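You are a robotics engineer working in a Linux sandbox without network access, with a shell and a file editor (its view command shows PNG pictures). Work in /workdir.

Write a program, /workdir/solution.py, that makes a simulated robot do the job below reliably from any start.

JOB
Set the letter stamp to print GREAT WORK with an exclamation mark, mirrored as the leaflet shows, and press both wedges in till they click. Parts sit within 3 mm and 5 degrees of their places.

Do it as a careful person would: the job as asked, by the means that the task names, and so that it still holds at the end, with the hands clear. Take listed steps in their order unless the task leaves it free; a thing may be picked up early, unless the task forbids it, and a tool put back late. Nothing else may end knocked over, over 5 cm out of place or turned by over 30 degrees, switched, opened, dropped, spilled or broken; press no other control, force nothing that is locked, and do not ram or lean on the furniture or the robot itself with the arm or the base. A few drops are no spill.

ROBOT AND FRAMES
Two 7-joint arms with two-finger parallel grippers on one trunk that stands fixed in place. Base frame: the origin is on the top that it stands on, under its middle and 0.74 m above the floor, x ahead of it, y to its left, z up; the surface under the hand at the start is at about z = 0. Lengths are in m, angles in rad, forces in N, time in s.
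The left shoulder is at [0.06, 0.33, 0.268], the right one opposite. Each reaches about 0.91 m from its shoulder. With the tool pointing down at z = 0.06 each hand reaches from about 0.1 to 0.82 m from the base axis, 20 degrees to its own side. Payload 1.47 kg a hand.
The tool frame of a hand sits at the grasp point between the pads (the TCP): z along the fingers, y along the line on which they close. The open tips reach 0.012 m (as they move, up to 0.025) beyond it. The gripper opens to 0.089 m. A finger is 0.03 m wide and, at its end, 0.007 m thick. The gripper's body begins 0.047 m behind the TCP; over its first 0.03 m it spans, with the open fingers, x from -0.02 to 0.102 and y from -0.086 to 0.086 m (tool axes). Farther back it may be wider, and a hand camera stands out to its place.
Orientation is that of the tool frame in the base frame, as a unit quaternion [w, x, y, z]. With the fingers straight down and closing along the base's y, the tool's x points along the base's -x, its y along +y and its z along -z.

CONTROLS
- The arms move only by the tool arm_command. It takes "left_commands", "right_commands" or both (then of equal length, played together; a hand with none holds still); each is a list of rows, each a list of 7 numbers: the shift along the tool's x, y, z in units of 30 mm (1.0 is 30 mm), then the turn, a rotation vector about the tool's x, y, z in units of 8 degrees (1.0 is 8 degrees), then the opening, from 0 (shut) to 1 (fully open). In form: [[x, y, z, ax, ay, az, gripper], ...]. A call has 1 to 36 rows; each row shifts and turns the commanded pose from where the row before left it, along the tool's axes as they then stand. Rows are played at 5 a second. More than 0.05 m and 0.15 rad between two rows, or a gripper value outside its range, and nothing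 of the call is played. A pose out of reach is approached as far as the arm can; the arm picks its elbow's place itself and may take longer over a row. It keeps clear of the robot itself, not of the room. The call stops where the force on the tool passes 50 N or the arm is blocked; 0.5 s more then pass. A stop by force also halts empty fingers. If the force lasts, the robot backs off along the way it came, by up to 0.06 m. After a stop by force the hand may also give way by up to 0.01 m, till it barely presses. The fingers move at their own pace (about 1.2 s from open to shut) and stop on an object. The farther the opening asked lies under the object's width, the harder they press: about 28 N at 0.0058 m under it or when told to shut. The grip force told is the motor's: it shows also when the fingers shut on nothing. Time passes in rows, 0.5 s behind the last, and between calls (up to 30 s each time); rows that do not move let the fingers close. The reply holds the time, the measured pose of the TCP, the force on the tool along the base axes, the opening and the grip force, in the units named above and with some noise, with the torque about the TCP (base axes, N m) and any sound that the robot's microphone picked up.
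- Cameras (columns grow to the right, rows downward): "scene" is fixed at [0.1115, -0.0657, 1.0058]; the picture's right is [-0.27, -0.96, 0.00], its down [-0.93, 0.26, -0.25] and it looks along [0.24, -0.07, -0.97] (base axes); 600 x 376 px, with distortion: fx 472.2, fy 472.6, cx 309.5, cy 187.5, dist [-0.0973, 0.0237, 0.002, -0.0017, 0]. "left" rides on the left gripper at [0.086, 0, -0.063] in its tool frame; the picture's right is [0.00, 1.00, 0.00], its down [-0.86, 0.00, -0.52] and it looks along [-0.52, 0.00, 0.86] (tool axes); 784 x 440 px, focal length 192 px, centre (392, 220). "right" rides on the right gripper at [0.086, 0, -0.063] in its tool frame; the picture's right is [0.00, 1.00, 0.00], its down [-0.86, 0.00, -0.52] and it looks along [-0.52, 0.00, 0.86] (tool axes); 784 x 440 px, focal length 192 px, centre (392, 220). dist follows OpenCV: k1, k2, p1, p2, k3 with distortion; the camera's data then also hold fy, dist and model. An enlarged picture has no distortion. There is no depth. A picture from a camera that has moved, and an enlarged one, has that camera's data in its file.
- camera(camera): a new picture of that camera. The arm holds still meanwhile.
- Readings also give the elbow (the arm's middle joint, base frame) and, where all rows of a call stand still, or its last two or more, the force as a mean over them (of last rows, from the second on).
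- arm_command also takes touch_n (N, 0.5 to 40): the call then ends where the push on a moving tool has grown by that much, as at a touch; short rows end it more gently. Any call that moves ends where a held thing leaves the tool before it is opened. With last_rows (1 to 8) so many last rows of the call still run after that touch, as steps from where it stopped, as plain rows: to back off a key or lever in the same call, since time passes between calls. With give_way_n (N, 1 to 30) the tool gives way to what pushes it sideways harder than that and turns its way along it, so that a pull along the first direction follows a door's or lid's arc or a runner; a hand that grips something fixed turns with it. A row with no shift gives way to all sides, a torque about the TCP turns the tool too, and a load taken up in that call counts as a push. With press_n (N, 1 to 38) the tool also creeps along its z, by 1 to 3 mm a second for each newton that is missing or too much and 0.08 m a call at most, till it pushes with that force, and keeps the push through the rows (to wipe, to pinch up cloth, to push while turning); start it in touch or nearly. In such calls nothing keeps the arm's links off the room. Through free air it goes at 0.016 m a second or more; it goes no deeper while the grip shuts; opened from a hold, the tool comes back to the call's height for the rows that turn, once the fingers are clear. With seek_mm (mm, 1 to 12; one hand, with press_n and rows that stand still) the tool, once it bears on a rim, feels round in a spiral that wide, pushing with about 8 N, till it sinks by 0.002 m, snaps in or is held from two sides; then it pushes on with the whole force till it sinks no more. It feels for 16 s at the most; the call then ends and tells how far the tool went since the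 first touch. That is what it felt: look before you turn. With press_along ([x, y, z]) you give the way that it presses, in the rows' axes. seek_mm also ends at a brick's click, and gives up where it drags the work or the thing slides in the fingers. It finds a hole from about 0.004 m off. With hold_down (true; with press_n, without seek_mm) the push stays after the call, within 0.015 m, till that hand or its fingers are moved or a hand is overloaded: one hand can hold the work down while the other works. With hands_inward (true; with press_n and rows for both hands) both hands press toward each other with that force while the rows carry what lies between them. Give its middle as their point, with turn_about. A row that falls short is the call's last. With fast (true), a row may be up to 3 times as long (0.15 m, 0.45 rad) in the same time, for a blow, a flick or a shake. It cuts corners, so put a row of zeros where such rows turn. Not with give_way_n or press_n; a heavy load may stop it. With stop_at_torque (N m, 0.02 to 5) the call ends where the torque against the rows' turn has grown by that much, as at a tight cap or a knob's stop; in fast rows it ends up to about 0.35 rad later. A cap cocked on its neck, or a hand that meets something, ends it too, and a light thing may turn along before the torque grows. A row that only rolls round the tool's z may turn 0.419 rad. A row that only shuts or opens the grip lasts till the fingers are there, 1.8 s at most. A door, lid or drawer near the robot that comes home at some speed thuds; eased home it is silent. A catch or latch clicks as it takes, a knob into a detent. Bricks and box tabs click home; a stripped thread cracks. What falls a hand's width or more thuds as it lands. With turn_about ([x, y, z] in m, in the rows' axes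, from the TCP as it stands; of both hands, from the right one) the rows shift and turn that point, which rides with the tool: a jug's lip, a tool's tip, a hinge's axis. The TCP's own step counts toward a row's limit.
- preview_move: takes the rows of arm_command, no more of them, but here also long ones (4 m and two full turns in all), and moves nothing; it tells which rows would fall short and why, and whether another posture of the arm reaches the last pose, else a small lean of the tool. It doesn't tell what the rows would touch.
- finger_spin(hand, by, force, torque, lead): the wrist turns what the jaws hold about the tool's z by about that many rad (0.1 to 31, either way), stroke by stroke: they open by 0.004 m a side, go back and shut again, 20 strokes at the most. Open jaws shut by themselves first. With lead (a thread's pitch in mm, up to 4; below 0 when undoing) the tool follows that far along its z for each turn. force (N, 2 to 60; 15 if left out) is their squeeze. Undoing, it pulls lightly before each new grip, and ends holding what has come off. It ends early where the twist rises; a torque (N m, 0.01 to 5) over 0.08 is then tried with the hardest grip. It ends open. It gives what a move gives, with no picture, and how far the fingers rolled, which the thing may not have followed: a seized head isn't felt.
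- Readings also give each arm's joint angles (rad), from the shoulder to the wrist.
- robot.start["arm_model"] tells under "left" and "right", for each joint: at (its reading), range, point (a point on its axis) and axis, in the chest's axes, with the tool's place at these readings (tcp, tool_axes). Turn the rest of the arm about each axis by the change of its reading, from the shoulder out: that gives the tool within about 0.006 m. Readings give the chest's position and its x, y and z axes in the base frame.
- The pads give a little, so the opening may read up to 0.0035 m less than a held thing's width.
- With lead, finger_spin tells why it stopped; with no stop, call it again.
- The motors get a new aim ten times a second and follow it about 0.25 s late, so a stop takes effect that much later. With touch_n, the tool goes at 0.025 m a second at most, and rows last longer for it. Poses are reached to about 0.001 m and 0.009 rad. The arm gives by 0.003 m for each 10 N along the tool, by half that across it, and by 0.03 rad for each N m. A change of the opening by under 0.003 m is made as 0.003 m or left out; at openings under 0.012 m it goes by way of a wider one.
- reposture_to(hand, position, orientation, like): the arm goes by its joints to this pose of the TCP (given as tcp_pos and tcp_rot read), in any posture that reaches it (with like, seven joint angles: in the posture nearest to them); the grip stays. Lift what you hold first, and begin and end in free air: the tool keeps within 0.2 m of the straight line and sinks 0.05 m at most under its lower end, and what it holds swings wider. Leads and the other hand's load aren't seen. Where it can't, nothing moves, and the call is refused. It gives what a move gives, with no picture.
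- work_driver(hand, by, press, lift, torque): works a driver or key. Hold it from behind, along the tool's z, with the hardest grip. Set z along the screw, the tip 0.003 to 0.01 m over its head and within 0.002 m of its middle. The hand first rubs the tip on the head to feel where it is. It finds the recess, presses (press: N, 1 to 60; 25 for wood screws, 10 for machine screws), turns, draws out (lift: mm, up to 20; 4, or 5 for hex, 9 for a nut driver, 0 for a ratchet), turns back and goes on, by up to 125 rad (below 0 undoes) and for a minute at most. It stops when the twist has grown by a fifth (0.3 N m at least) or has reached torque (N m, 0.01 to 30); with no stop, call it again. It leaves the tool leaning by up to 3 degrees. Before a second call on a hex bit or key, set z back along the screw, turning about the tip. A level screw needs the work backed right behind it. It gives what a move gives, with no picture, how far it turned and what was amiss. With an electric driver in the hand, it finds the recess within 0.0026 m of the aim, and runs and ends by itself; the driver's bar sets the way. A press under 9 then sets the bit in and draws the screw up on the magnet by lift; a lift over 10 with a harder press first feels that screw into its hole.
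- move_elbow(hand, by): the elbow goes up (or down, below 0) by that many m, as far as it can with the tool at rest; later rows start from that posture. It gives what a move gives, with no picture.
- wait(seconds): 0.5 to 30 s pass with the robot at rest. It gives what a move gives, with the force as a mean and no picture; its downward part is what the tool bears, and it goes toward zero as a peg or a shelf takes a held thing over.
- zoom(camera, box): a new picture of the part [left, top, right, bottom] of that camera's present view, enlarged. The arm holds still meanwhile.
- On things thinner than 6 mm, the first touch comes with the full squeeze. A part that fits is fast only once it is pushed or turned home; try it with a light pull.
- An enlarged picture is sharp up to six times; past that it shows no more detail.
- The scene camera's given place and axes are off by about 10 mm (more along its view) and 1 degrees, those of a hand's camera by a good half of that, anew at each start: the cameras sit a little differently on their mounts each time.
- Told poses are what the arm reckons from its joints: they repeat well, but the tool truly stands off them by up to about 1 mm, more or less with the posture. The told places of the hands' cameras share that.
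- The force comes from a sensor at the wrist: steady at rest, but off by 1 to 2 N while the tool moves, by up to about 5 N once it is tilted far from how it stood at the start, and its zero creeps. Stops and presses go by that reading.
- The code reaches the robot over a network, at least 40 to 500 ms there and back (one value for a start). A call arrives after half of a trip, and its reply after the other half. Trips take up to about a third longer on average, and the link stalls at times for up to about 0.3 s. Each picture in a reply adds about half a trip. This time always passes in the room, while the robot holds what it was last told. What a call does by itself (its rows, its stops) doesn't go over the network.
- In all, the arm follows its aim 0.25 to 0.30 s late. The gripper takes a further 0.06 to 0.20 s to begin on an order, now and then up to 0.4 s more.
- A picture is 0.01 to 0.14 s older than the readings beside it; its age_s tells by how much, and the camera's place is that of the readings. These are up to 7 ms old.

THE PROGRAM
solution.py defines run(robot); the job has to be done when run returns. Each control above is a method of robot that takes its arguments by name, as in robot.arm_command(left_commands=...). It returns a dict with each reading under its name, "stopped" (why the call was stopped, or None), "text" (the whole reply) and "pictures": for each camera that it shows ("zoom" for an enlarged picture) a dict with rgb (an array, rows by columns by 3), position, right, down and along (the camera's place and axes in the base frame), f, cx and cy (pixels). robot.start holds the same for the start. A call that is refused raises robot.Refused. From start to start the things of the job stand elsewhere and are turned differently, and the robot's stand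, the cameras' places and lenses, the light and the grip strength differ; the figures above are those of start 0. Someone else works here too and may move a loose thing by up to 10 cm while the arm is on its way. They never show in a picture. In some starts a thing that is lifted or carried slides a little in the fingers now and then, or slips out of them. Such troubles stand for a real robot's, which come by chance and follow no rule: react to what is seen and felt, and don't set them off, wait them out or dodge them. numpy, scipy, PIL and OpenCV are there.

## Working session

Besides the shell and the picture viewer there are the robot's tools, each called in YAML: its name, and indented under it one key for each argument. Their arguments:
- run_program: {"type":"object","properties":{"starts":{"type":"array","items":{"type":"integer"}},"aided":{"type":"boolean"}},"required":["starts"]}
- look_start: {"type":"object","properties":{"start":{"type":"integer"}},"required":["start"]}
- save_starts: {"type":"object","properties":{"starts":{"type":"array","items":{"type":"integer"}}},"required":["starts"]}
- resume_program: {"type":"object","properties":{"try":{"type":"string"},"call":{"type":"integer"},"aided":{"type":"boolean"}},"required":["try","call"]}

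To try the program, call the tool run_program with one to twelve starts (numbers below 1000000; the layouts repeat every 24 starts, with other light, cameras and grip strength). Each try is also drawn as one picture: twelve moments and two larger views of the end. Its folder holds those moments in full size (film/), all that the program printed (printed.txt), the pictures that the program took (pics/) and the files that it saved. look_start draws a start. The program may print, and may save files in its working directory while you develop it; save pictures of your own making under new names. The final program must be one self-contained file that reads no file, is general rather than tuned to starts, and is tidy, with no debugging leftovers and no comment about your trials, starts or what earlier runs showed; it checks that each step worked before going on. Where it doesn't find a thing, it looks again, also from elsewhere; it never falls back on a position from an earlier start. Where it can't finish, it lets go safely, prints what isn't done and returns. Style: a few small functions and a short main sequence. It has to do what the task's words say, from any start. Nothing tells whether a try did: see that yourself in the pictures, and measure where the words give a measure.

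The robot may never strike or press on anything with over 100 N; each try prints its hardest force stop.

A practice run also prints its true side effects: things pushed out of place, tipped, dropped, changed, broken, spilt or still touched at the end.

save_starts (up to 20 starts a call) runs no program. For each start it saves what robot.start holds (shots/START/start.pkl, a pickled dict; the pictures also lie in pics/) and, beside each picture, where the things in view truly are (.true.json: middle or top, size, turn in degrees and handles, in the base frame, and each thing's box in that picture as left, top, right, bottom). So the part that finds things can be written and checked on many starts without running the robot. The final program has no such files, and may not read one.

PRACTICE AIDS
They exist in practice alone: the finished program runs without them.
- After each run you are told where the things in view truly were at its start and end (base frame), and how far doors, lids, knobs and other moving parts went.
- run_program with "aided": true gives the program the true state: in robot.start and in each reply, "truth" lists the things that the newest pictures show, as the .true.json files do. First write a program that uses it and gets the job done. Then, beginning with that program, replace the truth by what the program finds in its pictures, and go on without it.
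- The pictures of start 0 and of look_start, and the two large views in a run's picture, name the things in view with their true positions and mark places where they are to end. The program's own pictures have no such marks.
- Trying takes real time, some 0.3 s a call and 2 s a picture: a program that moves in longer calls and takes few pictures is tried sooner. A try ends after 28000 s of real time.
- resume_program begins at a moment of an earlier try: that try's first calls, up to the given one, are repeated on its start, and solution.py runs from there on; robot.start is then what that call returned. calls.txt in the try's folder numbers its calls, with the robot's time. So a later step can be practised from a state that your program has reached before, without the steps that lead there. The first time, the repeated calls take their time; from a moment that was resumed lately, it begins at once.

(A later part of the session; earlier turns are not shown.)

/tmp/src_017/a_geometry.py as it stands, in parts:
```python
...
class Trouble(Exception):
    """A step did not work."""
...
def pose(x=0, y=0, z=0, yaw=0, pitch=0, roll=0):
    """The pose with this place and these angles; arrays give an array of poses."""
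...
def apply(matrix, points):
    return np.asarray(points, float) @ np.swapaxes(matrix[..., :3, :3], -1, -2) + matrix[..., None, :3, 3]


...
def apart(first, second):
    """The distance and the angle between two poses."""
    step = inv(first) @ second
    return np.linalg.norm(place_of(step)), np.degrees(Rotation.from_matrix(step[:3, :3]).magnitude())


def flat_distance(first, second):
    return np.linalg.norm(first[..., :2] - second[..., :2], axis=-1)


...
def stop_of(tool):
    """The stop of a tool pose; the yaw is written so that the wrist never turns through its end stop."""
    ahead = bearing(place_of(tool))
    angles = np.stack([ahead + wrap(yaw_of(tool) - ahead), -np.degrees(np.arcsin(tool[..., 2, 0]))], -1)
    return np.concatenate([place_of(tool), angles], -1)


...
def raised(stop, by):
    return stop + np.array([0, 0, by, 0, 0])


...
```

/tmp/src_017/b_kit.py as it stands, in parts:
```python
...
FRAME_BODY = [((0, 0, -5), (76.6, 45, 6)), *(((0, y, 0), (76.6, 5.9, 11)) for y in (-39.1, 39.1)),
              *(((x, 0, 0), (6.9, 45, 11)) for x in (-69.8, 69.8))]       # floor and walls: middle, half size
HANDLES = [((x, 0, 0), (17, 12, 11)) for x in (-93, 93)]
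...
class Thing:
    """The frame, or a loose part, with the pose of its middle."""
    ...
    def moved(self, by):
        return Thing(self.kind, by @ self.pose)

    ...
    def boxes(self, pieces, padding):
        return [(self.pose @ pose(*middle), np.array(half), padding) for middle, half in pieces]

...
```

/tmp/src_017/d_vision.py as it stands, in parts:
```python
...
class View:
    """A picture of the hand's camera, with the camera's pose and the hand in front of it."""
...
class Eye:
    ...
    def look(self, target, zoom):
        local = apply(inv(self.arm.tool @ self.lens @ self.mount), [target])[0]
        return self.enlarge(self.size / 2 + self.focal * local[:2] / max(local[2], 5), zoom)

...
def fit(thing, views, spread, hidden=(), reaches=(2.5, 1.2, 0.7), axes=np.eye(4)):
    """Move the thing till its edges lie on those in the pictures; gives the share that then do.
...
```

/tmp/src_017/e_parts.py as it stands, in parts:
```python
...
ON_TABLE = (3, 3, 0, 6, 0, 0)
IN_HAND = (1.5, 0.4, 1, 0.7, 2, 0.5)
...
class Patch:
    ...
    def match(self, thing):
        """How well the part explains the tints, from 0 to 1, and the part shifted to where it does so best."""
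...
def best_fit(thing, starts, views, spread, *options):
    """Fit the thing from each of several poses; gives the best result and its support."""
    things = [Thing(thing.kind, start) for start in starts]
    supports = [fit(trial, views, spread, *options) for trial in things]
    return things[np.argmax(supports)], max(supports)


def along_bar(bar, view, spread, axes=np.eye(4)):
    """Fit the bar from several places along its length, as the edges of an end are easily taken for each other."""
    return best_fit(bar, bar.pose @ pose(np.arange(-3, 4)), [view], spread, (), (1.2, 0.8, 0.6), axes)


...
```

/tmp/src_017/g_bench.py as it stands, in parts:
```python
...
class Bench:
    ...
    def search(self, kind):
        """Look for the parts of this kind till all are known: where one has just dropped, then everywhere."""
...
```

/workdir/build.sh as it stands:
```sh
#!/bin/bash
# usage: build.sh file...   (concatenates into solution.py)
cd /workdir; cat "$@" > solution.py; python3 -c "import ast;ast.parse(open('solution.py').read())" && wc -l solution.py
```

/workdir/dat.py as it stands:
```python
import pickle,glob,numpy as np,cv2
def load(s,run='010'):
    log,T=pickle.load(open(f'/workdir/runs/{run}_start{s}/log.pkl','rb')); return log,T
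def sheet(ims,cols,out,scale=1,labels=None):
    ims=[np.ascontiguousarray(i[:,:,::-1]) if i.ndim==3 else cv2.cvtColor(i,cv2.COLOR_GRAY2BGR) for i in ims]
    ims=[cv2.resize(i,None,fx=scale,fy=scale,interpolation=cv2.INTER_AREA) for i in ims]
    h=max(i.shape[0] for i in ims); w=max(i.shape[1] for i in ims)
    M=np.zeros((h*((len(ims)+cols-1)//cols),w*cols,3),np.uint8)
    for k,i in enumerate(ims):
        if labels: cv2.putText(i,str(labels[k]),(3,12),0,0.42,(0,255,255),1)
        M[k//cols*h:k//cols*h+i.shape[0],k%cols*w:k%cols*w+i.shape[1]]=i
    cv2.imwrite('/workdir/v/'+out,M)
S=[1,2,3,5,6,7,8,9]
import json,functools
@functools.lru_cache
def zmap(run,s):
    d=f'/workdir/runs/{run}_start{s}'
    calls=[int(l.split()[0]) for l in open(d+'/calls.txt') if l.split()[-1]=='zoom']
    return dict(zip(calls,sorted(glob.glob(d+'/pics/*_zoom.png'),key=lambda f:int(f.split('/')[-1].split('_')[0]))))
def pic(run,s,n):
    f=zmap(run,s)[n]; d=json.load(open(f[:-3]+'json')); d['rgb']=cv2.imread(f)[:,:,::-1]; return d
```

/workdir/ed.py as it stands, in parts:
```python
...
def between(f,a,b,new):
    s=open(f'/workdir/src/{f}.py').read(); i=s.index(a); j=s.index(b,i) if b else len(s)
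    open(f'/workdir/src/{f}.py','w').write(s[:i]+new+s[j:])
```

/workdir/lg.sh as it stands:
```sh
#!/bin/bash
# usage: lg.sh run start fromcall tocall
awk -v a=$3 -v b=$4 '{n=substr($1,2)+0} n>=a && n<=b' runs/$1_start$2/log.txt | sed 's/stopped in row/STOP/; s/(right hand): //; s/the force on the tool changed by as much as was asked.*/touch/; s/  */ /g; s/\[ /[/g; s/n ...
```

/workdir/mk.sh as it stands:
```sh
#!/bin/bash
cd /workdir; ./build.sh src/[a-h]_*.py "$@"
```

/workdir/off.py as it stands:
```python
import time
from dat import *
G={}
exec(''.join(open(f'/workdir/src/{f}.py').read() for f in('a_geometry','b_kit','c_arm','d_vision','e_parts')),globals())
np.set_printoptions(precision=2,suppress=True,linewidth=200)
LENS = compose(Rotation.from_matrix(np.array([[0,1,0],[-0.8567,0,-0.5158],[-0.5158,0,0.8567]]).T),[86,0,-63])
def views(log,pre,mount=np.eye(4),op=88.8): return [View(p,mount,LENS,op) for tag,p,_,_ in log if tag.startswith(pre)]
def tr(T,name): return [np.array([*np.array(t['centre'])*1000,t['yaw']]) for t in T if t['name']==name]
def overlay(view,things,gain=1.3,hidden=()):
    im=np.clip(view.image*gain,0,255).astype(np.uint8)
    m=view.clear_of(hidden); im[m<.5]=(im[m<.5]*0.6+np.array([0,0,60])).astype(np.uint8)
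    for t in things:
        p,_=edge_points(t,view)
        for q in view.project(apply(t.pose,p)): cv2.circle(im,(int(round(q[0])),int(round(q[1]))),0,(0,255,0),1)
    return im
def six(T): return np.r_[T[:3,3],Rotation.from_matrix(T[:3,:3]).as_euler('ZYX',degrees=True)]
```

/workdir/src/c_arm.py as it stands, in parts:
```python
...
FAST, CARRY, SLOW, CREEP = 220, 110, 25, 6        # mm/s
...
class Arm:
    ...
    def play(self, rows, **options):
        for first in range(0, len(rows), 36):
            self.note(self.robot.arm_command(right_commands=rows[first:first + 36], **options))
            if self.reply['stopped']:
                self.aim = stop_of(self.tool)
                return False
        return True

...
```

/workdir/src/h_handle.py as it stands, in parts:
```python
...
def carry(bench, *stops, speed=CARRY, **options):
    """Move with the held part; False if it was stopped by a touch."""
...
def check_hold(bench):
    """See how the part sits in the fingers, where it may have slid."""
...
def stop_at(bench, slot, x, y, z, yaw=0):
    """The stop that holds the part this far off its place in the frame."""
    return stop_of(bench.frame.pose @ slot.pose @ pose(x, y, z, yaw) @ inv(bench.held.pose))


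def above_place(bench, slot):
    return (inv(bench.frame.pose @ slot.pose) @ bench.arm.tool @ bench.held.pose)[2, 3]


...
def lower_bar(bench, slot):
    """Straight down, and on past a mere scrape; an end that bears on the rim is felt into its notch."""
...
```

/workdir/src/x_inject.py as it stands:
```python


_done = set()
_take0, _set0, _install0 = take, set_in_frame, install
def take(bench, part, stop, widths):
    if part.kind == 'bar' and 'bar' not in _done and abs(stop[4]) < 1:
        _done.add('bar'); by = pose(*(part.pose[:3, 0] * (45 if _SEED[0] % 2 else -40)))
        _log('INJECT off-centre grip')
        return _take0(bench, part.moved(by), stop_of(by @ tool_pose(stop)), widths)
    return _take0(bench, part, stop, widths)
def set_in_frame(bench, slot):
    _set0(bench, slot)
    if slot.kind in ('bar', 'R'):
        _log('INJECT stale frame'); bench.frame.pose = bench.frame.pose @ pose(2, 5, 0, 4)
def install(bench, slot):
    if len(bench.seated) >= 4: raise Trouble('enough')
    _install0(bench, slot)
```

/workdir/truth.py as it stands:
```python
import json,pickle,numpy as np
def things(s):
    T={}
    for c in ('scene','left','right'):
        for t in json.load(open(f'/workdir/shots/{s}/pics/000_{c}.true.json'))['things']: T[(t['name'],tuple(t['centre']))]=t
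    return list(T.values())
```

```bash
cd /workdir; ./lg.sh 022 34 44 215 200 | grep -v "plan \|repo \|recognise\|told-aim\|oblong\|leaflet" | sed 's/moved \[[^]]*\]//; s/ M \[[^]]*\]//' | awk '/arm_/ && !/touch_n|seek|STOP/ {next} {print}' | cut -c1-170 | head -110
```

```text
[44 t78] >> pick bar
[47 t82] best_fit bar 35 [414.12 181.89 6.9 -85.52 0. 0. ]  q0.46 TRUE line bar [414. 182. 7.] yaw 95.0 tilt 0
[47 t82] best_fit bar 7 [414.14 181.57 6.9 -85.54 0. 0. ]  q0.53 TRUE line bar [414. 182. 7.] yaw 95.0 tilt 0
[47 t82] INJECT off-centre grip
[47 t82] >> take bar
[49 t86] arm_ 7 {'touch_n': 8} [411.5 221.5 28.3 -85.54 0.08] w29.6 F [-0.1 -0.1 0.5] 
[51 t90] >> set_in_frame bar
[54 t96] best_fit frame 1 [285.22 -58.92 11.12 -90.05 0. 0. ]  q0.70 TRUE letter frame [285. -60. 12.] yaw -90.0 tilt 0
[55 t96] best_fit bar 1 [285.44 -57.02 57.15 -90.09 1.59 0.07]  q0.36 TRUE line bar [285. -20. 57.] yaw -90.0 tilt 0
[55 t96] best_fit bar 7 [285.46 -56.82 57.5 -90.09 1.91 0.04]  q0.36 TRUE line bar [285. -20. 57.] yaw -90.0 tilt 0
[55 t96] best_fit bar 60 [285.26 -56.87 60.75 -89.76 -13.07 0.08]  q0.41 TRUE line bar [285. -20. 57.] yaw -90.0 tilt 0
[55 t96] best_fit bar 7 [285.22 -56.7 60.81 -89.47 -12.96 0.03]  q0.39 TRUE line bar [285. -20. 57.] yaw -90.0 tilt 0
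[55 t96] best_fit bar 25 [285.47 -28.29 57.13 -90.09 0.58 0.09]  q0.57 TRUE line bar [285. -20. 57.] yaw -90.0 tilt 0
[55 t96] best_fit bar 7 [285.48 -27.4 57.53 -90.12 0.45 0.09]  q0.59 TRUE line bar [285. -20. 57.] yaw -90.0 tilt 0
[55 t96] TROUBLE in set_in_frame the bar sits too far off in the fingers
[55 t96] >> put_down
[59 t104] arm_ 8 {'touch_n': 4} [390.4 -87.6 29.2 90.16 0.24] w16.0 F [-0.2 0.1 -0.3] STOP 8 touch
[65 t111] >> pick bar
[68 t117] best_fit bar 35 [389.73 -49.33 6.9 -89.9 0. 0. ]  q0.51 TRUE line bar [390. -49. 7.] yaw -90.0 tilt 0
[68 t117] best_fit bar 7 [389.76 -49.29 6.9 -89.93 0. 0. ]  q0.47 TRUE line bar [390. -49. 7.] yaw -90.0 tilt 0
[68 t117] TROUBLE in pick the bar lies otherwise than expected
[71 t121] >> pick bar
[74 t123] best_fit bar 35 [389.18 -49.4 6.9 -89.84 0. 0. ]  q0.58 TRUE line bar [390. -49. 7.] yaw -90.0 tilt 0
[74 t123] best_fit bar 7 [389.16 -49.38 6.9 -89.84 0. 0. ]  q0.58 TRUE line bar [390. -49. 7.] yaw -90.0 tilt 0
[74 t123] >> take bar
[76 t127] arm_ 7 {'touch_n': 8} [389.1 -49.6 27.7 -89.68 0.08] w29.3 F [0.2 -0.2 0.3] 
[78 t129] >> set_in_frame bar
[81 t135] best_fit frame 1 [285.17 -58.91 11.03 -90.02 0. 0. ]  q0.69 TRUE letter frame [285. -60. 12.] yaw -90.0 tilt 0
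[82 t135] best_fit bar 1 [286.16 -57.57 56.76 -90.41 -0.65 0.18]  q0.26 TRUE line bar [286. -118. 57.] yaw 90.0 tilt 0
[82 t135] best_fit bar 7 [286.2 -58.05 56.63 -90.5 -0.64 0.16]  q0.26 TRUE line bar [286. -118. 57.] yaw 90.0 tilt 0
[82 t135] best_fit bar 60 [286.25 -60.84 60.79 -90.67 -14.27 0.21]  q0.51 TRUE line bar [286. -118. 57.] yaw 90.0 tilt 0
[82 t135] best_fit bar 7 [286.27 -60.82 60.81 -90.68 -14.25 0.2 ]  q0.49 TRUE line bar [286. -118. 57.] yaw 90.0 tilt 0
[83 t139] arm_ 6 {'touch_n': 5} [286.4 -59.8 50.6 90.35 -13.49] w16.0 F [-0.1 0. 1. ] STOP 6 touch
[85 t141] arm_ 12 {'touch_n': 5} [285.6 -59.4 50.7 90.32 -13.89] w16.0 F [0. 0.1 -0.6] STOP 4 touch
[87 t143] arm_ 12 {'touch_n': 5} [285.7 -59.9 49.4 90.23 -13.32] w16.0 F [-0.2 -0.1 0.4] STOP 3 touch
[89 t148] arm_ 2 {'press_n': 8, 'seek_mm': 3} [286.6 -55.7 40.6 88.94 -9.57] w16.0 F [-0.1 -0.3 0.8] STOP 2 it sank and bears again, or is held from two sides; the comman
[90 t149] arm_ 4 {'touch_n': 5} [286.8 -55.2 40.6 88.94 -9.57] w16.0 F [-0.6 -0.1 0.7] STOP 4 touch
[92 t168] arm_ 2 {'press_n': 8, 'seek_mm': 3} [287.5 -52.9 40.6 88.44 -9.73] w16.0 F [-0.2 -0.6 8.3] 
[93 t169] arm_ 4 {'touch_n': 5} [287. -53.4 40.5 89.27 -9.82] w16.0 F [0.1 0.1 0.3] STOP 4 touch
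[95 t187] arm_ 2 {'press_n': 8, 'seek_mm': 3} [286.5 -55.4 40.5 88.49 -9.9 ] w16.0 F [3. -1.2 8.5] 
[97 t189] best_fit frame 1 [285.24 -58.72 11.13 -90.05 0. 0. ]  q0.67 TRUE letter frame [285. -60. 12.] yaw -90.0 tilt 0
[98 t189] best_fit bar 1 [283.06 -56.12 51.86 -91.52 -3.43 -0.13]  q0.12 TRUE line bar [282. -113. 59.] yaw 89.0 tilt 9
[98 t189] best_fit bar 7 [283.01 -55.32 51.16 -91.3 -4.69 -0.13]  q0.39 TRUE line bar [282. -113. 59.] yaw 89.0 tilt 9
[98 t189] best_fit bar 60 [283.09 -54.77 52.68 -91.48 -19.15 -0.03]  q0.46 TRUE line bar [282. -113. 59.] yaw 89.0 tilt 9
[98 t189] best_fit bar 7 [283.13 -54.88 52.99 -91.52 -18.74 -0.04]  q0.46 TRUE line bar [282. -113. 59.] yaw 89.0 tilt 9
[99 t192] arm_ 6 {'touch_n': 5} [281.9 -65.4 49.2 90.48 -23. ] w16.0 F [0.2 -0.2 -0.4] STOP 6 touch
[101 t196] arm_ 13 {'touch_n': 5} [283.9 -65.5 43.8 90.53 -25.5 ] w16.0 F [0.6 0. -0.3] STOP 8 touch
[103 t198] arm_ 8 {'touch_n': 5} [283.7 -65.1 41.5 90.81 -25.73] w16.0 F [1.3 -0.1 2.4] STOP 6 touch
[105 t217] arm_ 2 {'press_n': 8, 'seek_mm': 3} [285.3 -61.2 41.6 85.4 -25.96] w16.0 F [-0.1 1.4 8.2] 
[106 t218] arm_ 6 {'touch_n': 5} [284.6 -62.3 41.6 85.7 -26.11] w16.0 F [0.5 0.3 0.4] STOP 2 touch
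[108 t236] arm_ 2 {'press_n': 8, 'seek_mm': 3} [280.3 -60.9 41.5 86.59 -25.32] w16.0 F [5.5 -2. 10.1] 
[109 t237] arm_ 6 {'touch_n': 5} [280. -61.3 41.5 86.5 -25.3] w16.0 F [-0.2 -0.5 0.5] STOP 3 touch
[111 t255] arm_ 2 {'press_n': 8, 'seek_mm': 3} [281.9 -55.5 41.2 87.43 -25.9 ] w16.0 F [-2.5 4.5 10.4] 
[113 t257] best_fit frame 1 [285.04 -58.96 11.19 -90.05 0. 0. ]  q0.90 TRUE letter frame [285. -60. 12.] yaw -90.0 tilt 0
[114 t257] best_fit bar 1 [280.97 -54.31 52.17 -92.3 -3.11 -0.27]  q0.31 TRUE line bar [279. -111. 57.] yaw 88.0 tilt 7
[114 t257] best_fit bar 7 [280.86 -56.96 52.36 -92.2 -2.64 -0.24]  q0.34 TRUE line bar [279. -111. 57.] yaw 88.0 tilt 7
[114 t257] best_fit bar 60 [280.88 -56.8 50.81 -92.2 -2.37 -0.24]  q0.44 TRUE line bar [279. -111. 57.] yaw 88.0 tilt 7
[114 t257] best_fit bar 7 [280.94 -56.66 50.58 -92.23 -2.7 -0.26]  q0.46 TRUE line bar [279. -111. 57.] yaw 88.0 tilt 7
[115 t260] arm_ 5 {'touch_n': 5} [283.5 -68.4 45.3 91.31 -27.56] w16.0 F [0.2 0. -0.7] 
[116 t262] arm_ 12 {'touch_n': 5} [283.6 -68. 42.1 91.33 -27.33] w16.0 F [0.1 -0.1 -0.6] STOP 6 touch
[118 t264] arm_ 5 {'touch_n': 5} [283.9 -68. 41.4 91.26 -27.23] w16.0 F [0.1 -0.1 0.5] STOP 3 touch
[120 t276] arm_ 2 {'press_n': 8, 'seek_mm': 3} [279.8 -61.8 41.6 88.56 -27.57] w16.0 F [0.1 0.4 -0.2] STOP 2 the force on the tool passed its limit at 50 N (the readings 
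[121 t277] arm_ 5 {'touch_n': 5} [279.7 -62. 41.6 88.56 -27.57] w16.0 F [-0.4 0. 0.5] STOP 3 touch
[123 t295] arm_ 2 {'press_n': 8, 'seek_mm': 3} [280.3 -58.3 41.2 91.42 -27.31] w16.0 F [2.7 -0.1 4.5] 
[124 t296] arm_ 4 {'touch_n': 5} [278.7 -58.5 41.2 91.42 -27.31] w16.0 F [0.8 0.1 0.8] STOP 2 touch
[126 t309] arm_ 2 {'press_n': 8, 'seek_mm': 3} [285.1 -53.2 41.4 91.05 -27.41] w16.0 F [-5.5 0.7 9.9] 
[128 t312] best_fit frame 1 [285.04 -58.74 11.26 -90.06 0. 0. ]  q0.86 TRUE letter frame [285. -60. 12.] yaw -90.0 tilt 0
[129 t312] best_fit bar 1 [286.68 -49.96 53.69 -89.15 -0.54 -0.61]  q0.29 TRUE line bar [287. -104. 59.] yaw 91.0 tilt 6
[129 t312] best_fit bar 7 [286.66 -48.88 53.95 -89.12 -1.22 -0.61]  q0.37 TRUE line bar [287. -104. 59.] yaw 91.0 tilt 6
[129 t312] best_fit bar 60 [286.81 -56.63 54.95 -89.1 -0.64 -0.59]  q0.51 TRUE line bar [287. -104. 59.] yaw 91.0 tilt 6
[129 t312] best_fit bar 7 [286.78 -56.67 54.95 -89.06 -0.61 -0.57]  q0.53 TRUE line bar [287. -104. 59.] yaw 91.0 tilt 6
[130 t315] arm_ 6 {'touch_n': 5} [285.9 -58.2 44.8 90.11 -27.58] w16.0 F [0.2 0.4 -0.5] 
[131 t317] arm_ 12 {'touch_n': 5} [285.7 -59.1 41.6 90.2 -27.56] w16.0 F [-0.1 0.2 0.9] STOP 7 touch
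[133 t319] arm_ 6 {'touch_n': 5} [286.1 -58.2 41.3 90.05 -27.64] w16.0 F [-0.1 0.5 0.3] STOP 3 touch
[135 t338] arm_ 2 {'press_n': 8, 'seek_mm': 3} [288.4 -53.4 41.2 90.76 -27.82] w16.0 F [5. 4.6 9.8] 
[136 t339] arm_ 6 {'touch_n': 5} [288. -53.7 41.2 90.73 -27.74] w16.0 F [-1. -1.1 2.8] STOP 3 touch
[138 t357] arm_ 2 {'press_n': 8, 'seek_mm': 3} [284.4 -44.1 41.3 91.66 -27.25] w16.0 F [0.4 -1.7 4. ] 
[139 t358] arm_ 6 {'touch_n': 5} [284.2 -44. 41.3 91.66 -27.25] w16.0 F [0. 0.5 0.4] STOP 2 touch
[141 t376] arm_ 2 {'press_n': 8, 'seek_mm': 3} [286.2 -40.2 41.1 91.82 -27.66] w16.0 F [1.2 3.4 8. ] 
[142 t378] TROUBLE in set_in_frame the bar does not go into its place
[142 t378] >> put_down
[146 t384] arm_ 6 {'touch_n': 4} [386.8 -60.1 29.5 88.65 -27.4 ] w16.0 F [-0.3 0.3 0.5] STOP 6 touch
[152 t391] >> pick bar
[155 t396] best_fit bar 35 [386.83 -60.04 6.9 -92.9 -0. 0. ]  q0.32 TRUE line bar [385. -111. 7.] yaw 87.0 tilt 0
[155 t396] best_fit bar 7 [386.65 -65.5 6.9 -93.01 -0. -0. ]  q0.32 TRUE line bar [385. -111. 7.] yaw 87.0 tilt 0
[155 t396] >> take bar
[157 t400] arm_ 7 {'touch_n': 8} [386.7 -65.4 28.6 -93. 0.08] w29.3 F [0.2 0.2 0.2] 
[159 t403] >> set_in_frame bar
[162 t405] best_fit frame 1 [285. -59.5 11.26 -90.06 0. 0. ]  q0.67 TRUE letter frame [285. -60. 12.] yaw -90.0 tilt 0
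[163 t405] best_fit bar 1 [285.02 -59.75 57.99 -89.99 -0.01 -0.12]  q0.25 TRUE line bar [285. -104. 58.] yaw 90.0 tilt 0
[163 t405] best_fit bar 7 [285. -58.72 58.64 -89.95 0.33 -0.06]  q0.32 TRUE line bar [285. -104. 58.] yaw 90.0 tilt 0
[163 t405] best_fit bar 60 [285.05 -63.85 57.88 -90.04 -0.43 -0.13]  q0.30 TRUE line bar [285. -104. 58.] yaw 90.0 tilt 0
[163 t405] best_fit bar 7 [285.04 -67.43 57.97 -90.07 -1.07 -0.14]  q0.31 TRUE line bar [285. -104. 58.] yaw 90.0 tilt 0
[163 t405] best_fit bar 25 [285.01 -106.36 58.1 -90. 0.46 -0.13]  q0.63 TRUE line bar [285. -104. 58.] yaw 90.0 tilt 0
[163 t405] best_fit bar 7 [284.99 -105.59 58.3 -90.01 -0.14 -0.13]  q0.75 TRUE line bar [285. -104. 58.] yaw 90.0 tilt 0
[163 t405] TROUBLE in set_in_frame the bar sits too far off in the fingers
[163 t405] >> put_down
[167 t414] arm_ 7 {'touch_n': 4} [390.3 -40. 28.4 -90. -0. ] w16.0 F [0. 0.1 0.3] STOP 7 touch
[173 t421] >> pick bar
[176 t423] best_fit bar 35 [390.33 -85.71 6.9 -90.12 0. 0. ]  q0.56 TRUE line bar [390. -85. 7.] yaw 90.0 tilt 0
[176 t423] best_fit bar 7 [390.35 -85.71 6.9 -90.15 0. 0. ]  q0.51 TRUE line bar [390. -85. 7.] yaw 90.0 tilt 0
[176 t423] >> take bar
[178 t427] arm_ 7 {'touch_n': 8} [390.6 -85.6 27.5 -90. -0.16] w29.3 F [0. 0.4 0.3] 
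[180 t429] >> set_in_frame bar
[183 t435] best_fit frame 1 [285.16 -58.93 11.08 -90.04 0. 0. ]  q0.73 TRUE letter frame [285. -60. 12.] yaw -90.0 tilt 0
[184 t435] best_fit bar 1 [285.36 -58.91 57.13 -90.2 0.48 -0.05]  q0.72 TRUE line bar [285. -61. 57.] yaw -90.0 tilt 0
[184 t435] best_fit bar 7 [285.32 -58.96 56.95 -90.24 0.36 -0.03]  q0.73 TRUE line bar [285. -61. 57.] yaw -90.0 tilt 0
[185 t437] arm_ 5 {'touch_n': 5} [285.2 -59.4 54.2 89.84 -0.32] w16.0 F [0.2 0. -0.6] 
[186 t440] arm_ 12 {'touch_n': 5} [285.5 -59.2 40.8 89.84 -0.32] w16.0 F [0.2 0.2 -0.5] 
[188 t443] INJECT stale frame
```

```bash
cd /workdir && cat > t34.py <<'E'
import re
from off import *
def long_fit(bar,v,spread,hid,axes,reaches):
    res=[]
    for x in range(-72,73,6):
        th=Thing('bar',bar.pose@pose(x)); q=fit(th,[v],spread,hid,reaches,axes); res.append((q,th))
    return res
for d in sorted(glob.glob('runs/01[2-6]_start*')+glob.glob('runs/02[02]_start*')):
    run,s=re.match(r'runs/(\d+)_start(\d+)',d).groups(); s=int(s)
    try: st=pickle.load(open(d+'/state00.pkl','rb'))
    except Exception: continue
    stage=''; done=set(); w=88.8
    for l in open(d+'/log.txt'):
        m=re.search(r' w([\d.]+) F',l)
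        if m: w=float(m.group(1))
        m=re.search(r'>> (\S+)',l)
        if m: stage=m.group(1)
        m=re.match(r'\[(\d+) t\d+\] best_fit bar 35 \[([^\]]*)\].* q([\d.]+) TRUE line bar \[([^\]]*)\] yaw (\S+) tilt (\S+)',l)
        if not m or stage!='pick': continue
        n=int(m.group(1)); c=np.array(m.group(4).split(),float)
        v=View(pic(run,s,n),st['mount'],LENS,w); got=Thing('bar',pose(*np.array(m.group(2).split(),float)))
        hid=Thing('frame',st['frame']).boxes(FRAME_BODY+HANDLES,1.5)
        res=long_fit(got,v,(4,4,0,3,0,0),hid,np.eye(4),(3,2,1.2,0.7))
        a=np.array([(q,flat_distance(t.place,c)) for q,t in res]); best=res[a[:,0].argmax()][1]
        fine,q=along_bar(best,v,ON_TABLE)
        print(run,s,n,'q',m.group(3),'err %.0f'%flat_distance(got.place,c),'| true %.2f false %.2f'%(a[a[:,1]<6,0].max(initial=0),a[a[:,1]>12,0].max()),'-> err %.1f q %.2f'%(flat_distance(fine.place,c),q), '***'*int(flat_distance(fine.place,c)>4))
E
python3 t34.py
```

```text
015 26 59 q 0.53 err 1 | true 0.54 false 0.44 -> err 0.9 q 0.48 
015 26 130 q 0.62 err 0 | true 0.63 false 0.57 -> err 0.5 q 0.62 
015 31 47 q 0.49 err 4 | true 0.40 false 0.38 -> err 4.5 q 0.50 ***
015 31 108 q 0.60 err 4 | true 0.56 false 0.55 -> err 1.1 q 0.67 
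016 24 48 q 0.67 err 0 | true 0.68 false 0.50 -> err 0.3 q 0.67 
016 24 66 q 0.67 err 1 | true 0.65 false 0.57 -> err 0.5 q 0.66 
016 25 50 q 0.59 err 1 | true 0.59 false 0.64 -> err 18.2 q 0.60 ***
016 27 47 q 0.46 err 3 | true 0.45 false 0.45 -> err 59.7 q 0.41 ***
016 28 48 q 0.38 err 59 | true 0.74 false 0.54 -> err 2.7 q 0.74 
016 28 54 q 0.29 err 66 | true 0.81 false 0.57 -> err 0.9 q 0.78 
016 28 69 q 0.68 err 1 | true 0.66 false 0.55 -> err 1.0 q 0.66 
016 28 85 q 0.63 err 2 | true 0.60 false 0.60 -> err 19.7 q 0.62 ***
016 29 47 q 0.48 err 1 | true 0.48 false 0.35 -> err 1.2 q 0.49 
016 30 47 q 0.41 err 1 | true 0.46 false 0.38 -> err 3.1 q 0.48 
016 32 47 q 0.54 err 1 | true 0.53 false 0.46 -> err 0.8 q 0.54 
016 32 64 q 0.62 err 1 | true 0.52 false 0.59 -> err 30.3 q 0.60 ***
016 32 135 q 0.59 err 1 | true 0.57 false 0.58 -> err 58.4 q 0.56 ***
016 33 47 q 0.46 err 2 | true 0.35 false 0.39 -> err 36.4 q 0.36 ***
016 34 47 q 0.52 err 0 | true 0.53 false 0.49 -> err 0.1 q 0.56 
016 35 47 q 0.58 err 0 | true 0.54 false 0.62 -> err 17.8 q 0.62 ***
020 13 47 q 0.70 err 1 | true 0.69 false 0.67 -> err 1.3 q 0.69 
020 13 453 q 0.65 err 5 | true 0.59 false 0.64 -> err 28.0 q 0.53 ***
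020 13 476 q 0.68 err 1 | true 0.70 false 0.60 -> err 0.9 q 0.69 
020 13 557 q 0.68 err 1 | true 0.59 false 0.59 -> err 32.3 q 0.63 ***
020 37 47 q 0.65 err 0 | true 0.64 false 0.62 -> err 0.5 q 0.63 
020 61 47 q 0.48 err 1 | true 0.42 false 0.41 -> err 3.8 q 0.57 
022 33 47 q 0.49 err 2 | true 0.42 false 0.38 -> err 0.5 q 0.51 
022 33 68 q 0.62 err 1 | true 0.63 false 0.56 -> err 1.5 q 0.64 
022 34 47 q 0.46 err 0 | true 0.40 false 0.45 -> err 48.9 q 0.55 ***
022 34 68 q 0.51 err 0 | true 0.47 false 0.44 -> err 0.4 q 0.47 
022 34 74 q 0.58 err 1 | true 0.53 false 0.57 -> err 63.8 q 0.53 ***
022 34 155 q 0.32 err 51 | true 0.81 false 0.61 -> err 1.0 q 0.84 
022 34 176 q 0.56 err 1 | true 0.51 false 0.56 -> err 63.0 q 0.56 ***
022 37 48 q 0.65 err 1 | true 0.60 false 0.62 -> err 24.2 q 0.61 ***
022 37 69 q 0.57 err 0 | true 0.57 false 0.58 -> err 27.0 q 0.59 ***
```

```bash
cd /workdir && python3 - <<'E'
from ed import *
between('e_parts','def along_bar','def stray_middle','''def along_bar(bar, view, spread, axes=np.eye(4)):
    """Fit the bar from several places along its length, as the edges of an end are easily taken for each other.

    A place far along it is believed only if it fits much better than the near ones.
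    """
    shifted, _ = best_fit(bar, bar.pose @ pose(np.arange(-102, 103, 6)), [view], spread, (), (3, 2, 1.2, 0.7), axes)
    near, far = (best_fit(bar, start.pose @ pose(np.arange(-3, 4)), [view], spread, (), (1.2, 0.8, 0.6), axes)
                 for start in (bar, shifted))
    return far if far[1] > near[1] + 0.18 else near


''')
between('h_handle','def check_hold','def let_go','''def check_hold(bench):
    """See how the part sits in the fingers, where it may have slid."""
    held, is_bar, fits = bench.held, bench.held.kind == 'bar', []
    view = bench.eye.look(apply(bench.arm.tool, [held.place])[0], 1.5 if is_bar else 4)
    slides = [pose(x, 0, z, pitch=turn) for x, z, turn in product((0, -4, 4), (0, 4, 8, -4), (0, -6, 6, -14, 14))]
    for tried in (slides[:1], slides):
        starts = [view.tool @ pose(*held.place) @ slide @ pose(*-held.place) @ held.pose for slide in tried]
        seen, support = best_fit(held, starts, [view], IN_HAND, (), (3, 2, 1.2, 0.7), view.tool)
        fits.append(along_bar(seen, view, IN_HAND, view.tool) if is_bar else (seen, support))
        seen, support = max(fits, key=itemgetter(1))
        if support > 0.6:
            break
    if support > 0.35:
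        bench.held = seen.moved(inv(view.tool))
    distance, angle = apart(held.pose, bench.held.pose)
    if is_bar and (distance > 12 or angle > 6):
        raise Trouble('the bar sits off its middle in the fingers')


''')
between('h_handle','def lower_bar','def set_in_frame','''def lower_bar(bench, slot):
    """Straight down, and on past a mere scrape; an end that bears on the rim is felt into its notch."""
    arm = bench.arm
    carry(bench, stop_at(bench, slot, 0, 0, 14), speed=SLOW, touch_n=5)
    carry(bench, stop_at(bench, slot, 0, 0, 0.8), speed=CREEP, touch_n=5)
    for feel in (False, True) * 3:
        height = above_place(bench, slot)
        if height < 2.5:
            break
        if not feel:
            carry(bench, raised(arm.aim, 0.8 - height), speed=CREEP, touch_n=5)
            continue
        arm.play([[0] * 7] * 2, press_n=8, seek_mm=3)
        arm.aim = stop_of(arm.tool)
        if above_place(bench, slot) > height - 1:
            break
    return above_place(bench, slot) < 2.5


''')
E
cat > t35.py <<'E'
import re
from off import *
exec(open('src/f_plan.py').read()+open('src/g_bench.py').read()+open('src/h_handle.py').read())
class O: pass
for d in sorted(glob.glob('runs/01[2-6]_start*')+glob.glob('runs/02[02]_start*')):
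    run,s=re.match(r'runs/(\d+)_start(\d+)',d).groups(); s=int(s)
    try: st=pickle.load(open(d+'/state00.pkl','rb'))
    except Exception: continue
    stage=''; done=set(); w=88.8; out=[]
    for l in open(d+'/log.txt'):
        m=re.search(r' w([\d.]+) F',l)
        if m: w=float(m.group(1))
        m=re.search(r'>> (\S+)',l)
        if m: stage=m.group(1)
        m=re.match(r'\[(\d+) t\d+\] best_fit bar (35|1) \[([^\]]*)\] +moved \[([^\]]*)\] q([\d.]+) TRUE line bar \[([^\]]*)\] yaw (\S+) tilt (\S+)',l)
        if not m or stage not in('pick','set_in_frame'): continue
        n=int(m.group(1)); c=np.array(m.group(6).split(),float)
        v=View(pic(run,s,n),st['mount'],LENS,w); got=Thing('bar',pose(*np.array(m.group(3).split(),float)))
        if stage=='pick':
            if m.group(2)=='1': continue
            fine,q=along_bar(got,v,ON_TABLE); e=flat_distance(fine.place,c)
            out.append('T%d %.0f>%.0f q%.2f'%(n,flat_distance(got.place,c),e,q)+'***'*int(e>5))
        else:
            b=O(); b.arm=O(); b.eye=O(); b.arm.tool=v.tool; b.eye.look=lambda *a: v
            b.held=Thing('bar',inv(v.tool)@got.pose@inv(pose(*np.array(m.group(4).split(),float)))); e0=flat_distance(b.held.moved(v.tool).place,c); tr=''
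            try: check_hold(b)
            except Trouble: tr=' ASIDE'
            e=flat_distance(b.held.moved(v.tool).place,c)
            out.append('H%d %.0f>%.0f p%.0f'%(n,e0,e,six(b.held.moved(v.tool).pose)[4])+tr+'***'*int(e>5))
    print(run,s,' | '.join(out))
E
python3 t35.py
```

```text
012 10 H77 1>1 p-1
012 11 H57 1>0 p0
012 2 H56 2>1 p-1
012 3 H63 1>1 p1
012 4 H76 3>2 p-1
012 5 H56 2>1 p-1
012 6 H62 2>1 p-1
012 7 H57 4>2 p1
012 8 H77 1>1 p-0
012 9 H59 2>0 p1
013 0 H630 2>1 p-1
013 1 
013 2 
014 1 H111 1>4 p-0
014 2 H109 2>1 p0
014 3 H115 1>0 p-1
014 4 H108 1>1 p0
015 26 T59 1>1 q0.51 | T130 0>1 q0.62 | H138 1>1 p-1
015 31 T47 4>4 q0.50 | T108 4>1 q0.67 | H116 1>2 p-1
016 24 T48 0>0 q0.64 | T66 1>0 q0.67 | H74 1>1 p-1
016 25 T50 1>1 q0.56 | H58 0>1 p1
016 27 T47 3>1 q0.54 | H55 1>1 p0
016 28 T48 59>3 q0.74 | T54 66>1 q0.80 | T69 1>1 q0.66 | T85 2>1 q0.63 | H93 2>0 p1
016 29 T47 1>1 q0.49 | H55 2>2 p-1
016 30 T47 1>2 q0.41 | H56 1>1 p-1
016 32 T47 1>1 q0.53 | T64 1>1 q0.61 | H72 56>1 p-0 ASIDE | T135 1>1 q0.57 | H143 1>0 p-1
016 33 T47 2>1 q0.46 | H55 1>2 p0
016 34 T47 0>0 q0.58 | H55 1>0 p-1
016 35 T47 0>0 q0.58 | H55 1>2 p0
020 13 T47 1>1 q0.70 | H55 1>1 p0 | T453 5>5 q0.61 | T476 1>1 q0.70 | T557 1>1 q0.68 | H565 1>1 p0
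020 37 T47 0>2 q0.67 | H55 3>1 p0
020 61 T47 1>4 q0.56 | H55 4>1 p-1
022 33 T47 2>2 q0.47 | H55 38>3 p-0 ASIDE | T68 1>1 q0.64 | H76 1>0 p-1
022 34 T47 0>0 q0.52 | H55 38>5 p-0 ASIDE*** | T68 0>0 q0.46 | T74 1>1 q0.58 | H82 60>2 p1 ASIDE | H98 56>58 p-19 ASIDE*** | H114 57>53 p3*** | H129 54>1 p-0 ASIDE | T155 51>1 q0.84 | H163 45>2 p-0 ASIDE | T176 1>1 q0.51 | H184 2>2 p0
022 37 T48 1>1 q0.63 | H56 45>1 p1 ASIDE | T69 0>0 q0.62 | H77 1>1 p-1
```

```bash
cd /workdir && sed -i 's/>= 4: raise/>= 2: raise/' src/x_inject.py && ./mk.sh src/x_debug.py src/x_inject.py
```

```text
1546 solution.py
```

run_program:
  starts: [34,32]
  aided: true

```text
start 34: the program ran to its end; ended at 206 s after 132 calls; force stops 0; side effects: none; picture: runs/023_start34/film.png
truly, at the start (base frame, m): line bar middle [0.414, 0.182, 0.007], turned 95.0 degrees; letter g block middle [0.503, -0.367, 0.014], turned -160.0 degrees; letter r block middle [0.116, -0.049, 0.014], turned 34.0 degrees; letter e block middle [0.345, -0.201, 0.014], turned 63.0 degrees; letter a block middle [0.18, -0.16, 0.014], turned 20.0 degrees; letter t block middle [0.361, 0.21, 0.014], turned 4.0 degrees; letter w block middle [0.143, -0.207, 0.014], turned 166.0 degrees; letter o block middle [0.173, 0.145, 0.014], turned 56.0 degrees; letter r block middle [0.24, -0.207, 0.014], turned -174.0 degrees; letter k block middle [0.297, -0.353, 0.014], turned -178.0 degrees; exclamation mark block middle [0.184, -0.102, 0.014], turned -174.0 degrees; locking wedge middle [0.257, 0.088, 0.007], turned -95.0 degrees; locking wedge middle [0.432, 0.035, 0.007], turned -167.0 degrees; letter stamp leaflet middle [0.567, -0.078, 0.133], turned -89.0 degrees; letter frame middle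 [0.285, -0.06, 0.012], turned -90.0 degrees
truly, at the end (base frame, m): line bar middle [0.285, -0.06, 0.019], turned 90.0 degrees; letter g block middle [0.306, -0.108, 0.026], turned -90.0 degrees; letter r block middle [0.116, -0.049, 0.014], turned 34.0 degrees; letter e block middle [0.345, -0.201, 0.014], turned 63.0 degrees; letter a block middle [0.18, -0.16, 0.014], turned 20.0 degrees; letter t block middle [0.361, 0.21, 0.014], turned 4.0 degrees; letter w block middle [0.143, -0.207, 0.014], turned 166.0 degrees; letter o block middle [0.173, 0.145, 0.014], turned 56.0 degrees; letter r block middle [0.24, -0.207, 0.014], turned -174.0 degrees; letter k block middle [0.297, -0.353, 0.014], turned -178.0 degrees; exclamation mark block middle [0.184, -0.102, 0.014], turned -174.0 degrees; locking wedge middle [0.257, 0.088, 0.007], turned -95.0 degrees; locking wedge middle [0.432, 0.035, 0.007], turned -167.0 degrees; letter frame middle [0.285, -0.06, 0.012], turned -90.0 degrees; letter stamp leaflet middle [0.567, -0.078, 0.133], turned -89.0 degrees; roller frame middle [0.29, 0.58, 0.068], turned -90.0 degrees
Trying again: the bar sits off its middle in the fingers.
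Stopped: enough. Not set: R, E, A, T, W, O, R, K, !, wedge, wedge.
calls 132 t 205.9 real 538

start 32: the program ran to its end; ended at 261 s after 153 calls; force stops 0; side effects: none; picture: runs/023_start32/film.png
truly, at the start (base frame, m): line bar middle [0.195, -0.244, 0.007], turned 104.0 degrees; letter g block middle [0.359, -0.293, 0.014], turned 74.0 degrees; letter r block middle [0.189, 0.047, 0.014], turned -77.0 degrees; letter e block middle [0.366, -0.222, 0.014], turned 47.0 degrees; letter a block middle [0.297, -0.367, 0.014], turned -96.0 degrees; letter t block middle [0.259, 0.084, 0.014], turned 85.0 degrees; letter w block middle [0.422, -0.016, 0.014], turned -49.0 degrees; letter o block middle [0.184, -0.079, 0.014], turned -57.0 degrees; letter r block middle [0.13, -0.227, 0.014], turned 22.0 degrees; letter k block middle [0.29, -0.28, 0.014], turned -77.0 degrees; exclamation mark block middle [0.28, 0.225, 0.014], turned 127.0 degrees; locking wedge middle [0.368, -0.115, 0.007], turned 50.0 degrees; locking wedge middle [0.276, -0.207, 0.007], turned -143.0 degrees; letter stamp leaflet middle [0.563, -0.064, 0.133], turned -90.0 degrees; letter frame middle [0.285, -0.06, 0.012], turned -90.0 degrees
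truly, at the end (base frame, m): line bar middle [0.284, -0.06, 0.019], turned -90.0 degrees; letter g block middle [0.305, -0.107, 0.026], turned -90.0 degrees; letter r block middle [0.189, 0.047, 0.014], turned -77.0 degrees; letter e block middle [0.366, -0.222, 0.014], turned 47.0 degrees; letter a block middle [0.297, -0.367, 0.014], turned -96.0 degrees; letter t block middle [0.259, 0.084, 0.014], turned 85.0 degrees; letter w block middle [0.422, -0.016, 0.014], turned -49.0 degrees; letter o block middle [0.184, -0.079, 0.014], turned -57.0 degrees; letter r block middle [0.13, -0.227, 0.014], turned 22.0 degrees; letter k block middle [0.29, -0.28, 0.014], turned -77.0 degrees; exclamation mark block middle [0.28, 0.225, 0.014], turned 127.0 degrees; locking wedge middle [0.368, -0.115, 0.007], turned 50.0 degrees; locking wedge middle [0.276, -0.207, 0.007], turned -143.0 degrees; letter frame middle [0.284, -0.06, 0.012], turned -90.0 degrees; letter stamp leaflet middle [0.563, -0.064, 0.133], turned -90.0 degrees; roller frame middle [0.29, 0.58, 0.068], turned -90.0 degrees
Trying again: the bar sits off its middle in the fingers.
Stopped: enough. Not set: R, E, A, T, W, O, R, K, !, wedge, wedge.
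calls 153 t 260.9 real 694
```

```bash
cd /workdir; for s in 32 34; do awk '/>> set_in_frame G/{on=1} />> install/{on=0} on' runs/023_start$s/log.txt | grep -v "plan\|repo\|told" | sed 's/stopped in row/STOP/; s/(right hand): //; s/the force on the tool changed by as much as was asked.*/touch/; s/  */ /g; s/\[ /[/g; s/moved \[[^]]*\]//' | cut -c1-170; grep "best_fit frame" runs/023_start$s/log.txt | sed 's/  */ /g;s/moved \[[^]]*\]//' | cut -c1-150; done; cat chk.py
```

```text
[137 t239] >> set_in_frame G
[139 t244] arm_ 24 [305.7 -105.6 90. -89.84 0.08] w23.9 F [0.2 -0.1 0. ] M [0.01 0.04 0. ] 
[140 t244] best_fit frame 1 [284.2 -58.58 11.03 -89.95 0. 0. ]  q0.58 TRUE letter frame [284. -60. 12.] yaw -90.0 tilt 0
[141 t244] best_fit G 1 [305.62 -109.01 62.37 -89.83 -0.83 0.12]  q0.89 TRUE letter g block [306. -109. 64.] yaw -90.0 tilt 0
[142 t247] arm_ 6 {'touch_n': 6} [307.4 -103.3 66.6 -89.83 1.05] w23.9 F [0.4 0.2 0. ] M [-0.03 0.06 0.01] 
[143 t249] arm_ 7 {'touch_n': 4} [307.6 -103.4 63.9 -90. 1.13] w23.9 F [0.1 0. 0.6] M [0. 0.05 0.01] STOP 4 touch
[144 t250] arm_ 2 [307.7 -103.4 63.9 -89.92 1.05] w23.9 F [0.2 -0.3 0.5] M [0.04 0.06 0. ] 
[145 t251] arm_ 3 [303.9 -102.7 65.7 -89.84 0.73] w23.9 F [0.6 0.3 0.9] M [-0.02 0.02 0.01] 
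[146 t253] arm_ 6 {'touch_n': 8} [304.2 -103. 54.1 -89.84 0.65] w23.9 F [0.9 0. 0.2] M [0.02 0.04 0. ] 
[147 t254] arm_ 3 {'touch_n': 5} [304.3 -105.3 55. -89.92 0.81] w23.9 F [0.2 -0.2 -0.1] M [0.03 0.04 0. ] 
[148 t256] arm_ 2 [304.4 -105.2 54.9 -89.92 0.65] w31.9 F [0.3 -0.2 0.1] M [0.02 0.05 0. ] 
[149 t257] arm_ 3 [304.3 -105.6 105. -89.84 0.81] w31.9 F [0.4 -0.1 0.1] M [0.01 0.05 0.01] 
[149 t257] >> is_in_place G
[150 t257] best_fit G 3 [304.51 -107.85 25.11 -89.84 -1.37 0.1 ]  q0.72 TRUE letter g block [305. -107. 26.] yaw -90.0 tilt 0
[152 t260] arm_ 7 [318.9 -149.3 280.4 -97.54 -0.23] w31.9 F [0.1 -0.1 0.2] M [0.01 0.01 0. ] 
[71 t120] best_fit frame 1 [284.9 -58.99 10.72 -90.24 0. 0. ]  q0.63 TRUE letter frame [285. -60. 12.] yaw -90.0 tilt 0
[92 t153] best_fit frame 1 [284.78 -59.28 10.97 -90.11 0. 0. ]  q0.61 TRUE letter frame [285. -60. 12.] yaw -90.0 tilt 0
[140 t244] best_fit frame 1 [284.2 -58.58 11.03 -89.95 0. 0. ]  q0.58 TRUE letter frame [284. -60. 12.] yaw -90.0 tilt 0
[116 t187] >> set_in_frame G
[118 t190] arm_ 15 [305.7 -105.2 90.7 -89.92 0. ] w23.9 F [0.1 -0.2 0.4] M [0.04 0.01 0. ] 
[119 t190] best_fit frame 1 [284.88 -59.14 10.83 -90.03 0. 0. ]  q0.74 TRUE letter frame [285. -60. 12.] yaw -90.0 tilt 0
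[120 t190] best_fit G 1 [305.63 -109.31 62.5 -90.14 -0.43 -0.39]  q0.80 TRUE letter g block [306. -109. 64.] yaw -90.0 tilt 0
[121 t193] arm_ 6 {'touch_n': 6} [307.2 -103.1 67. -90. 0.32] w23.9 F [0.1 -0.2 0.2] M [0.04 0.01 0. ] 
[122 t194] arm_ 7 {'touch_n': 4} [307.4 -102.6 64.2 -90. 0.24] w23.9 F [-0.4 -0.2 1.1] M [0.03 -0.04 -0.01] STOP 5 touch
[123 t195] arm_ 2 [307.3 -102.6 64.1 -90.08 0.24] w23.9 F [-0.3 -0.1 0.7] M [0.04 -0.03 0. ] 
[124 t197] arm_ 3 [304.7 -103.9 65. -90.08 0.24] w23.9 F [0.1 -0.2 0.1] M [0.05 0.01 0. ] 
[125 t198] arm_ 6 {'touch_n': 8} [305.8 -104.3 54.2 -90.08 0.24] w23.9 F [0.1 -0.1 0.4] M [0.02 0. -0.01] 
[126 t200] arm_ 3 {'touch_n': 5} [306. -105.9 54.3 -90.08 0.24] w23.9 F [0. -0.1 0.5] M [0.03 -0.01 0. ] 
[127 t201] arm_ 2 [306. -105.9 54.3 -90.08 0.24] w31.9 F [0. -0.1 0.4] M [0.03 -0.01 0. ] 
[128 t202] arm_ 3 [305.7 -106.1 104.3 -90. 0.41] w31.9 F [0.4 0. 0.5] M [0.01 0.03 -0.01] 
[128 t202] >> is_in_place G
[129 t202] best_fit G 3 [305.76 -108.53 24.18 -89.58 -0.43 -0.22]  q0.70 TRUE letter g block [306. -108. 26.] yaw -90.0 tilt 0
[131 t205] arm_ 7 [320.4 -151.3 279.9 -97.29 -0.08] w31.9 F [-0.1 -0.3 0.2] M [0.05 -0.03 -0.02] 
[54 t90] best_fit frame 1 [284.81 -59.1 10.99 -90.16 0. 0. ]  q0.74 TRUE letter frame [285. -60. 12.] yaw -90.0 tilt 0
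[75 t123] best_fit frame 1 [284.88 -59.1 10.98 -90.11 0. 0. ]  q0.72 TRUE letter frame [285. -60. 12.] yaw -90.0 tilt 0
[119 t190] best_fit frame 1 [284.88 -59.14 10.83 -90.03 0. 0. ]  q0.74 TRUE letter frame [285. -60. 12.] yaw -90.0 tilt 0
"""Reads a pasted 'truly, at the end' line or a run folder's result and measures the parts against their places."""
import sys,re,glob,numpy as np
exec(''.join(open(f'/workdir/src/{f}.py').read() for f in('a_geometry','b_kit')),globals())
def check(line):
    T=[(m[0].strip(),np.array(eval(m[1]))*1000,float(m[2])) for m in re.findall(r'([a-z ]+) middle (\[[^\]]*\]), turned (\S+) degrees',line)]
    fr=[t for t in T if t[0]=='letter frame'][0]; F=pose(*fr[1],fr[2]); worst=[0,0]; bad=[]
    for s in assembly():
        nm={'bar':'line bar','wedge':'locking wedge','!':'exclamation mark block'}.get(s.kind,f'letter {s.kind.lower()} block')
        due=place_of(F@s.pose); c=[t for t in T if t[0]==nm]
        if not c: bad.append(s.kind+'?'); continue
        t=min(c,key=lambda t:np.linalg.norm(t[1]-due)); d=np.linalg.norm((t[1]-due)[:2]); a=abs(wrap(t[2]-fr[2],180 if s.kind in SYMMETRIC else 360))
        z={'bar':19,'wedge':24}.get(s.kind,26); worst=[max(worst[0],d),max(worst[1],a)]
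        if d>3 or a>5 or abs(t[1][2]-z)>1.1: bad.append(s.kind)
    return 'worst %.1f mm %.0f deg'%tuple(worst),bad
```

```bash
cd /workdir && ./mk.sh && python3 -c "import solution" && awk 'length>120' solution.py | wc -l && (python3 -m pyflakes solution.py 2>&1 | head -5); grep -n "open(\|pickle\|truth\|_log\|debug" solution.py; for n in 13 5 0; do python3 mock.py $n | cut -c1-200; done; rm -rf /tmp/src_024; cp -r src /tmp/src_024; cp solution.py /tmp/sol_024.py
```

```text
1444 solution.py
0
python3.13: No module named pyflakes
13 missing ['wedge'] bar-0 G-0 R+0 E-0 A-0 T-0 W-0 O+0 R-0 K-0 !+12 >[ 332. -541.]+12 !-0 wedge+22 >[ 264. -628.]-68 wedge-0 bad 0 t 409 cpu 5
5 missing ['E'] bar-0 G-0 R-0 >[450. -98.]+0 R-0 A-0 T+12 >[334. -95.]+12 T+0 W-0 O-0 R-0 K-0 !+0 wedge+22 >[ 450. -314.]-68 wedge-0 wedge-0 >[ 360. -128.]-0 wedge+22 >[ 432. -167.]-68 wedge+0 bad 14 
0 missing [] bar-0 G-0 R+0 E+0 A-0 T-0 W+12 >[ 423. -224.]+12 W+0 O-0 R+12 >[ 424. -225.]+12 R+0 K-0 !-0 wedge+22 >[ 408. -309.]-68 wedge-0 wedge+22 >[336. 162.]-68 wedge-0 bad 0 t 484 cpu 7
```

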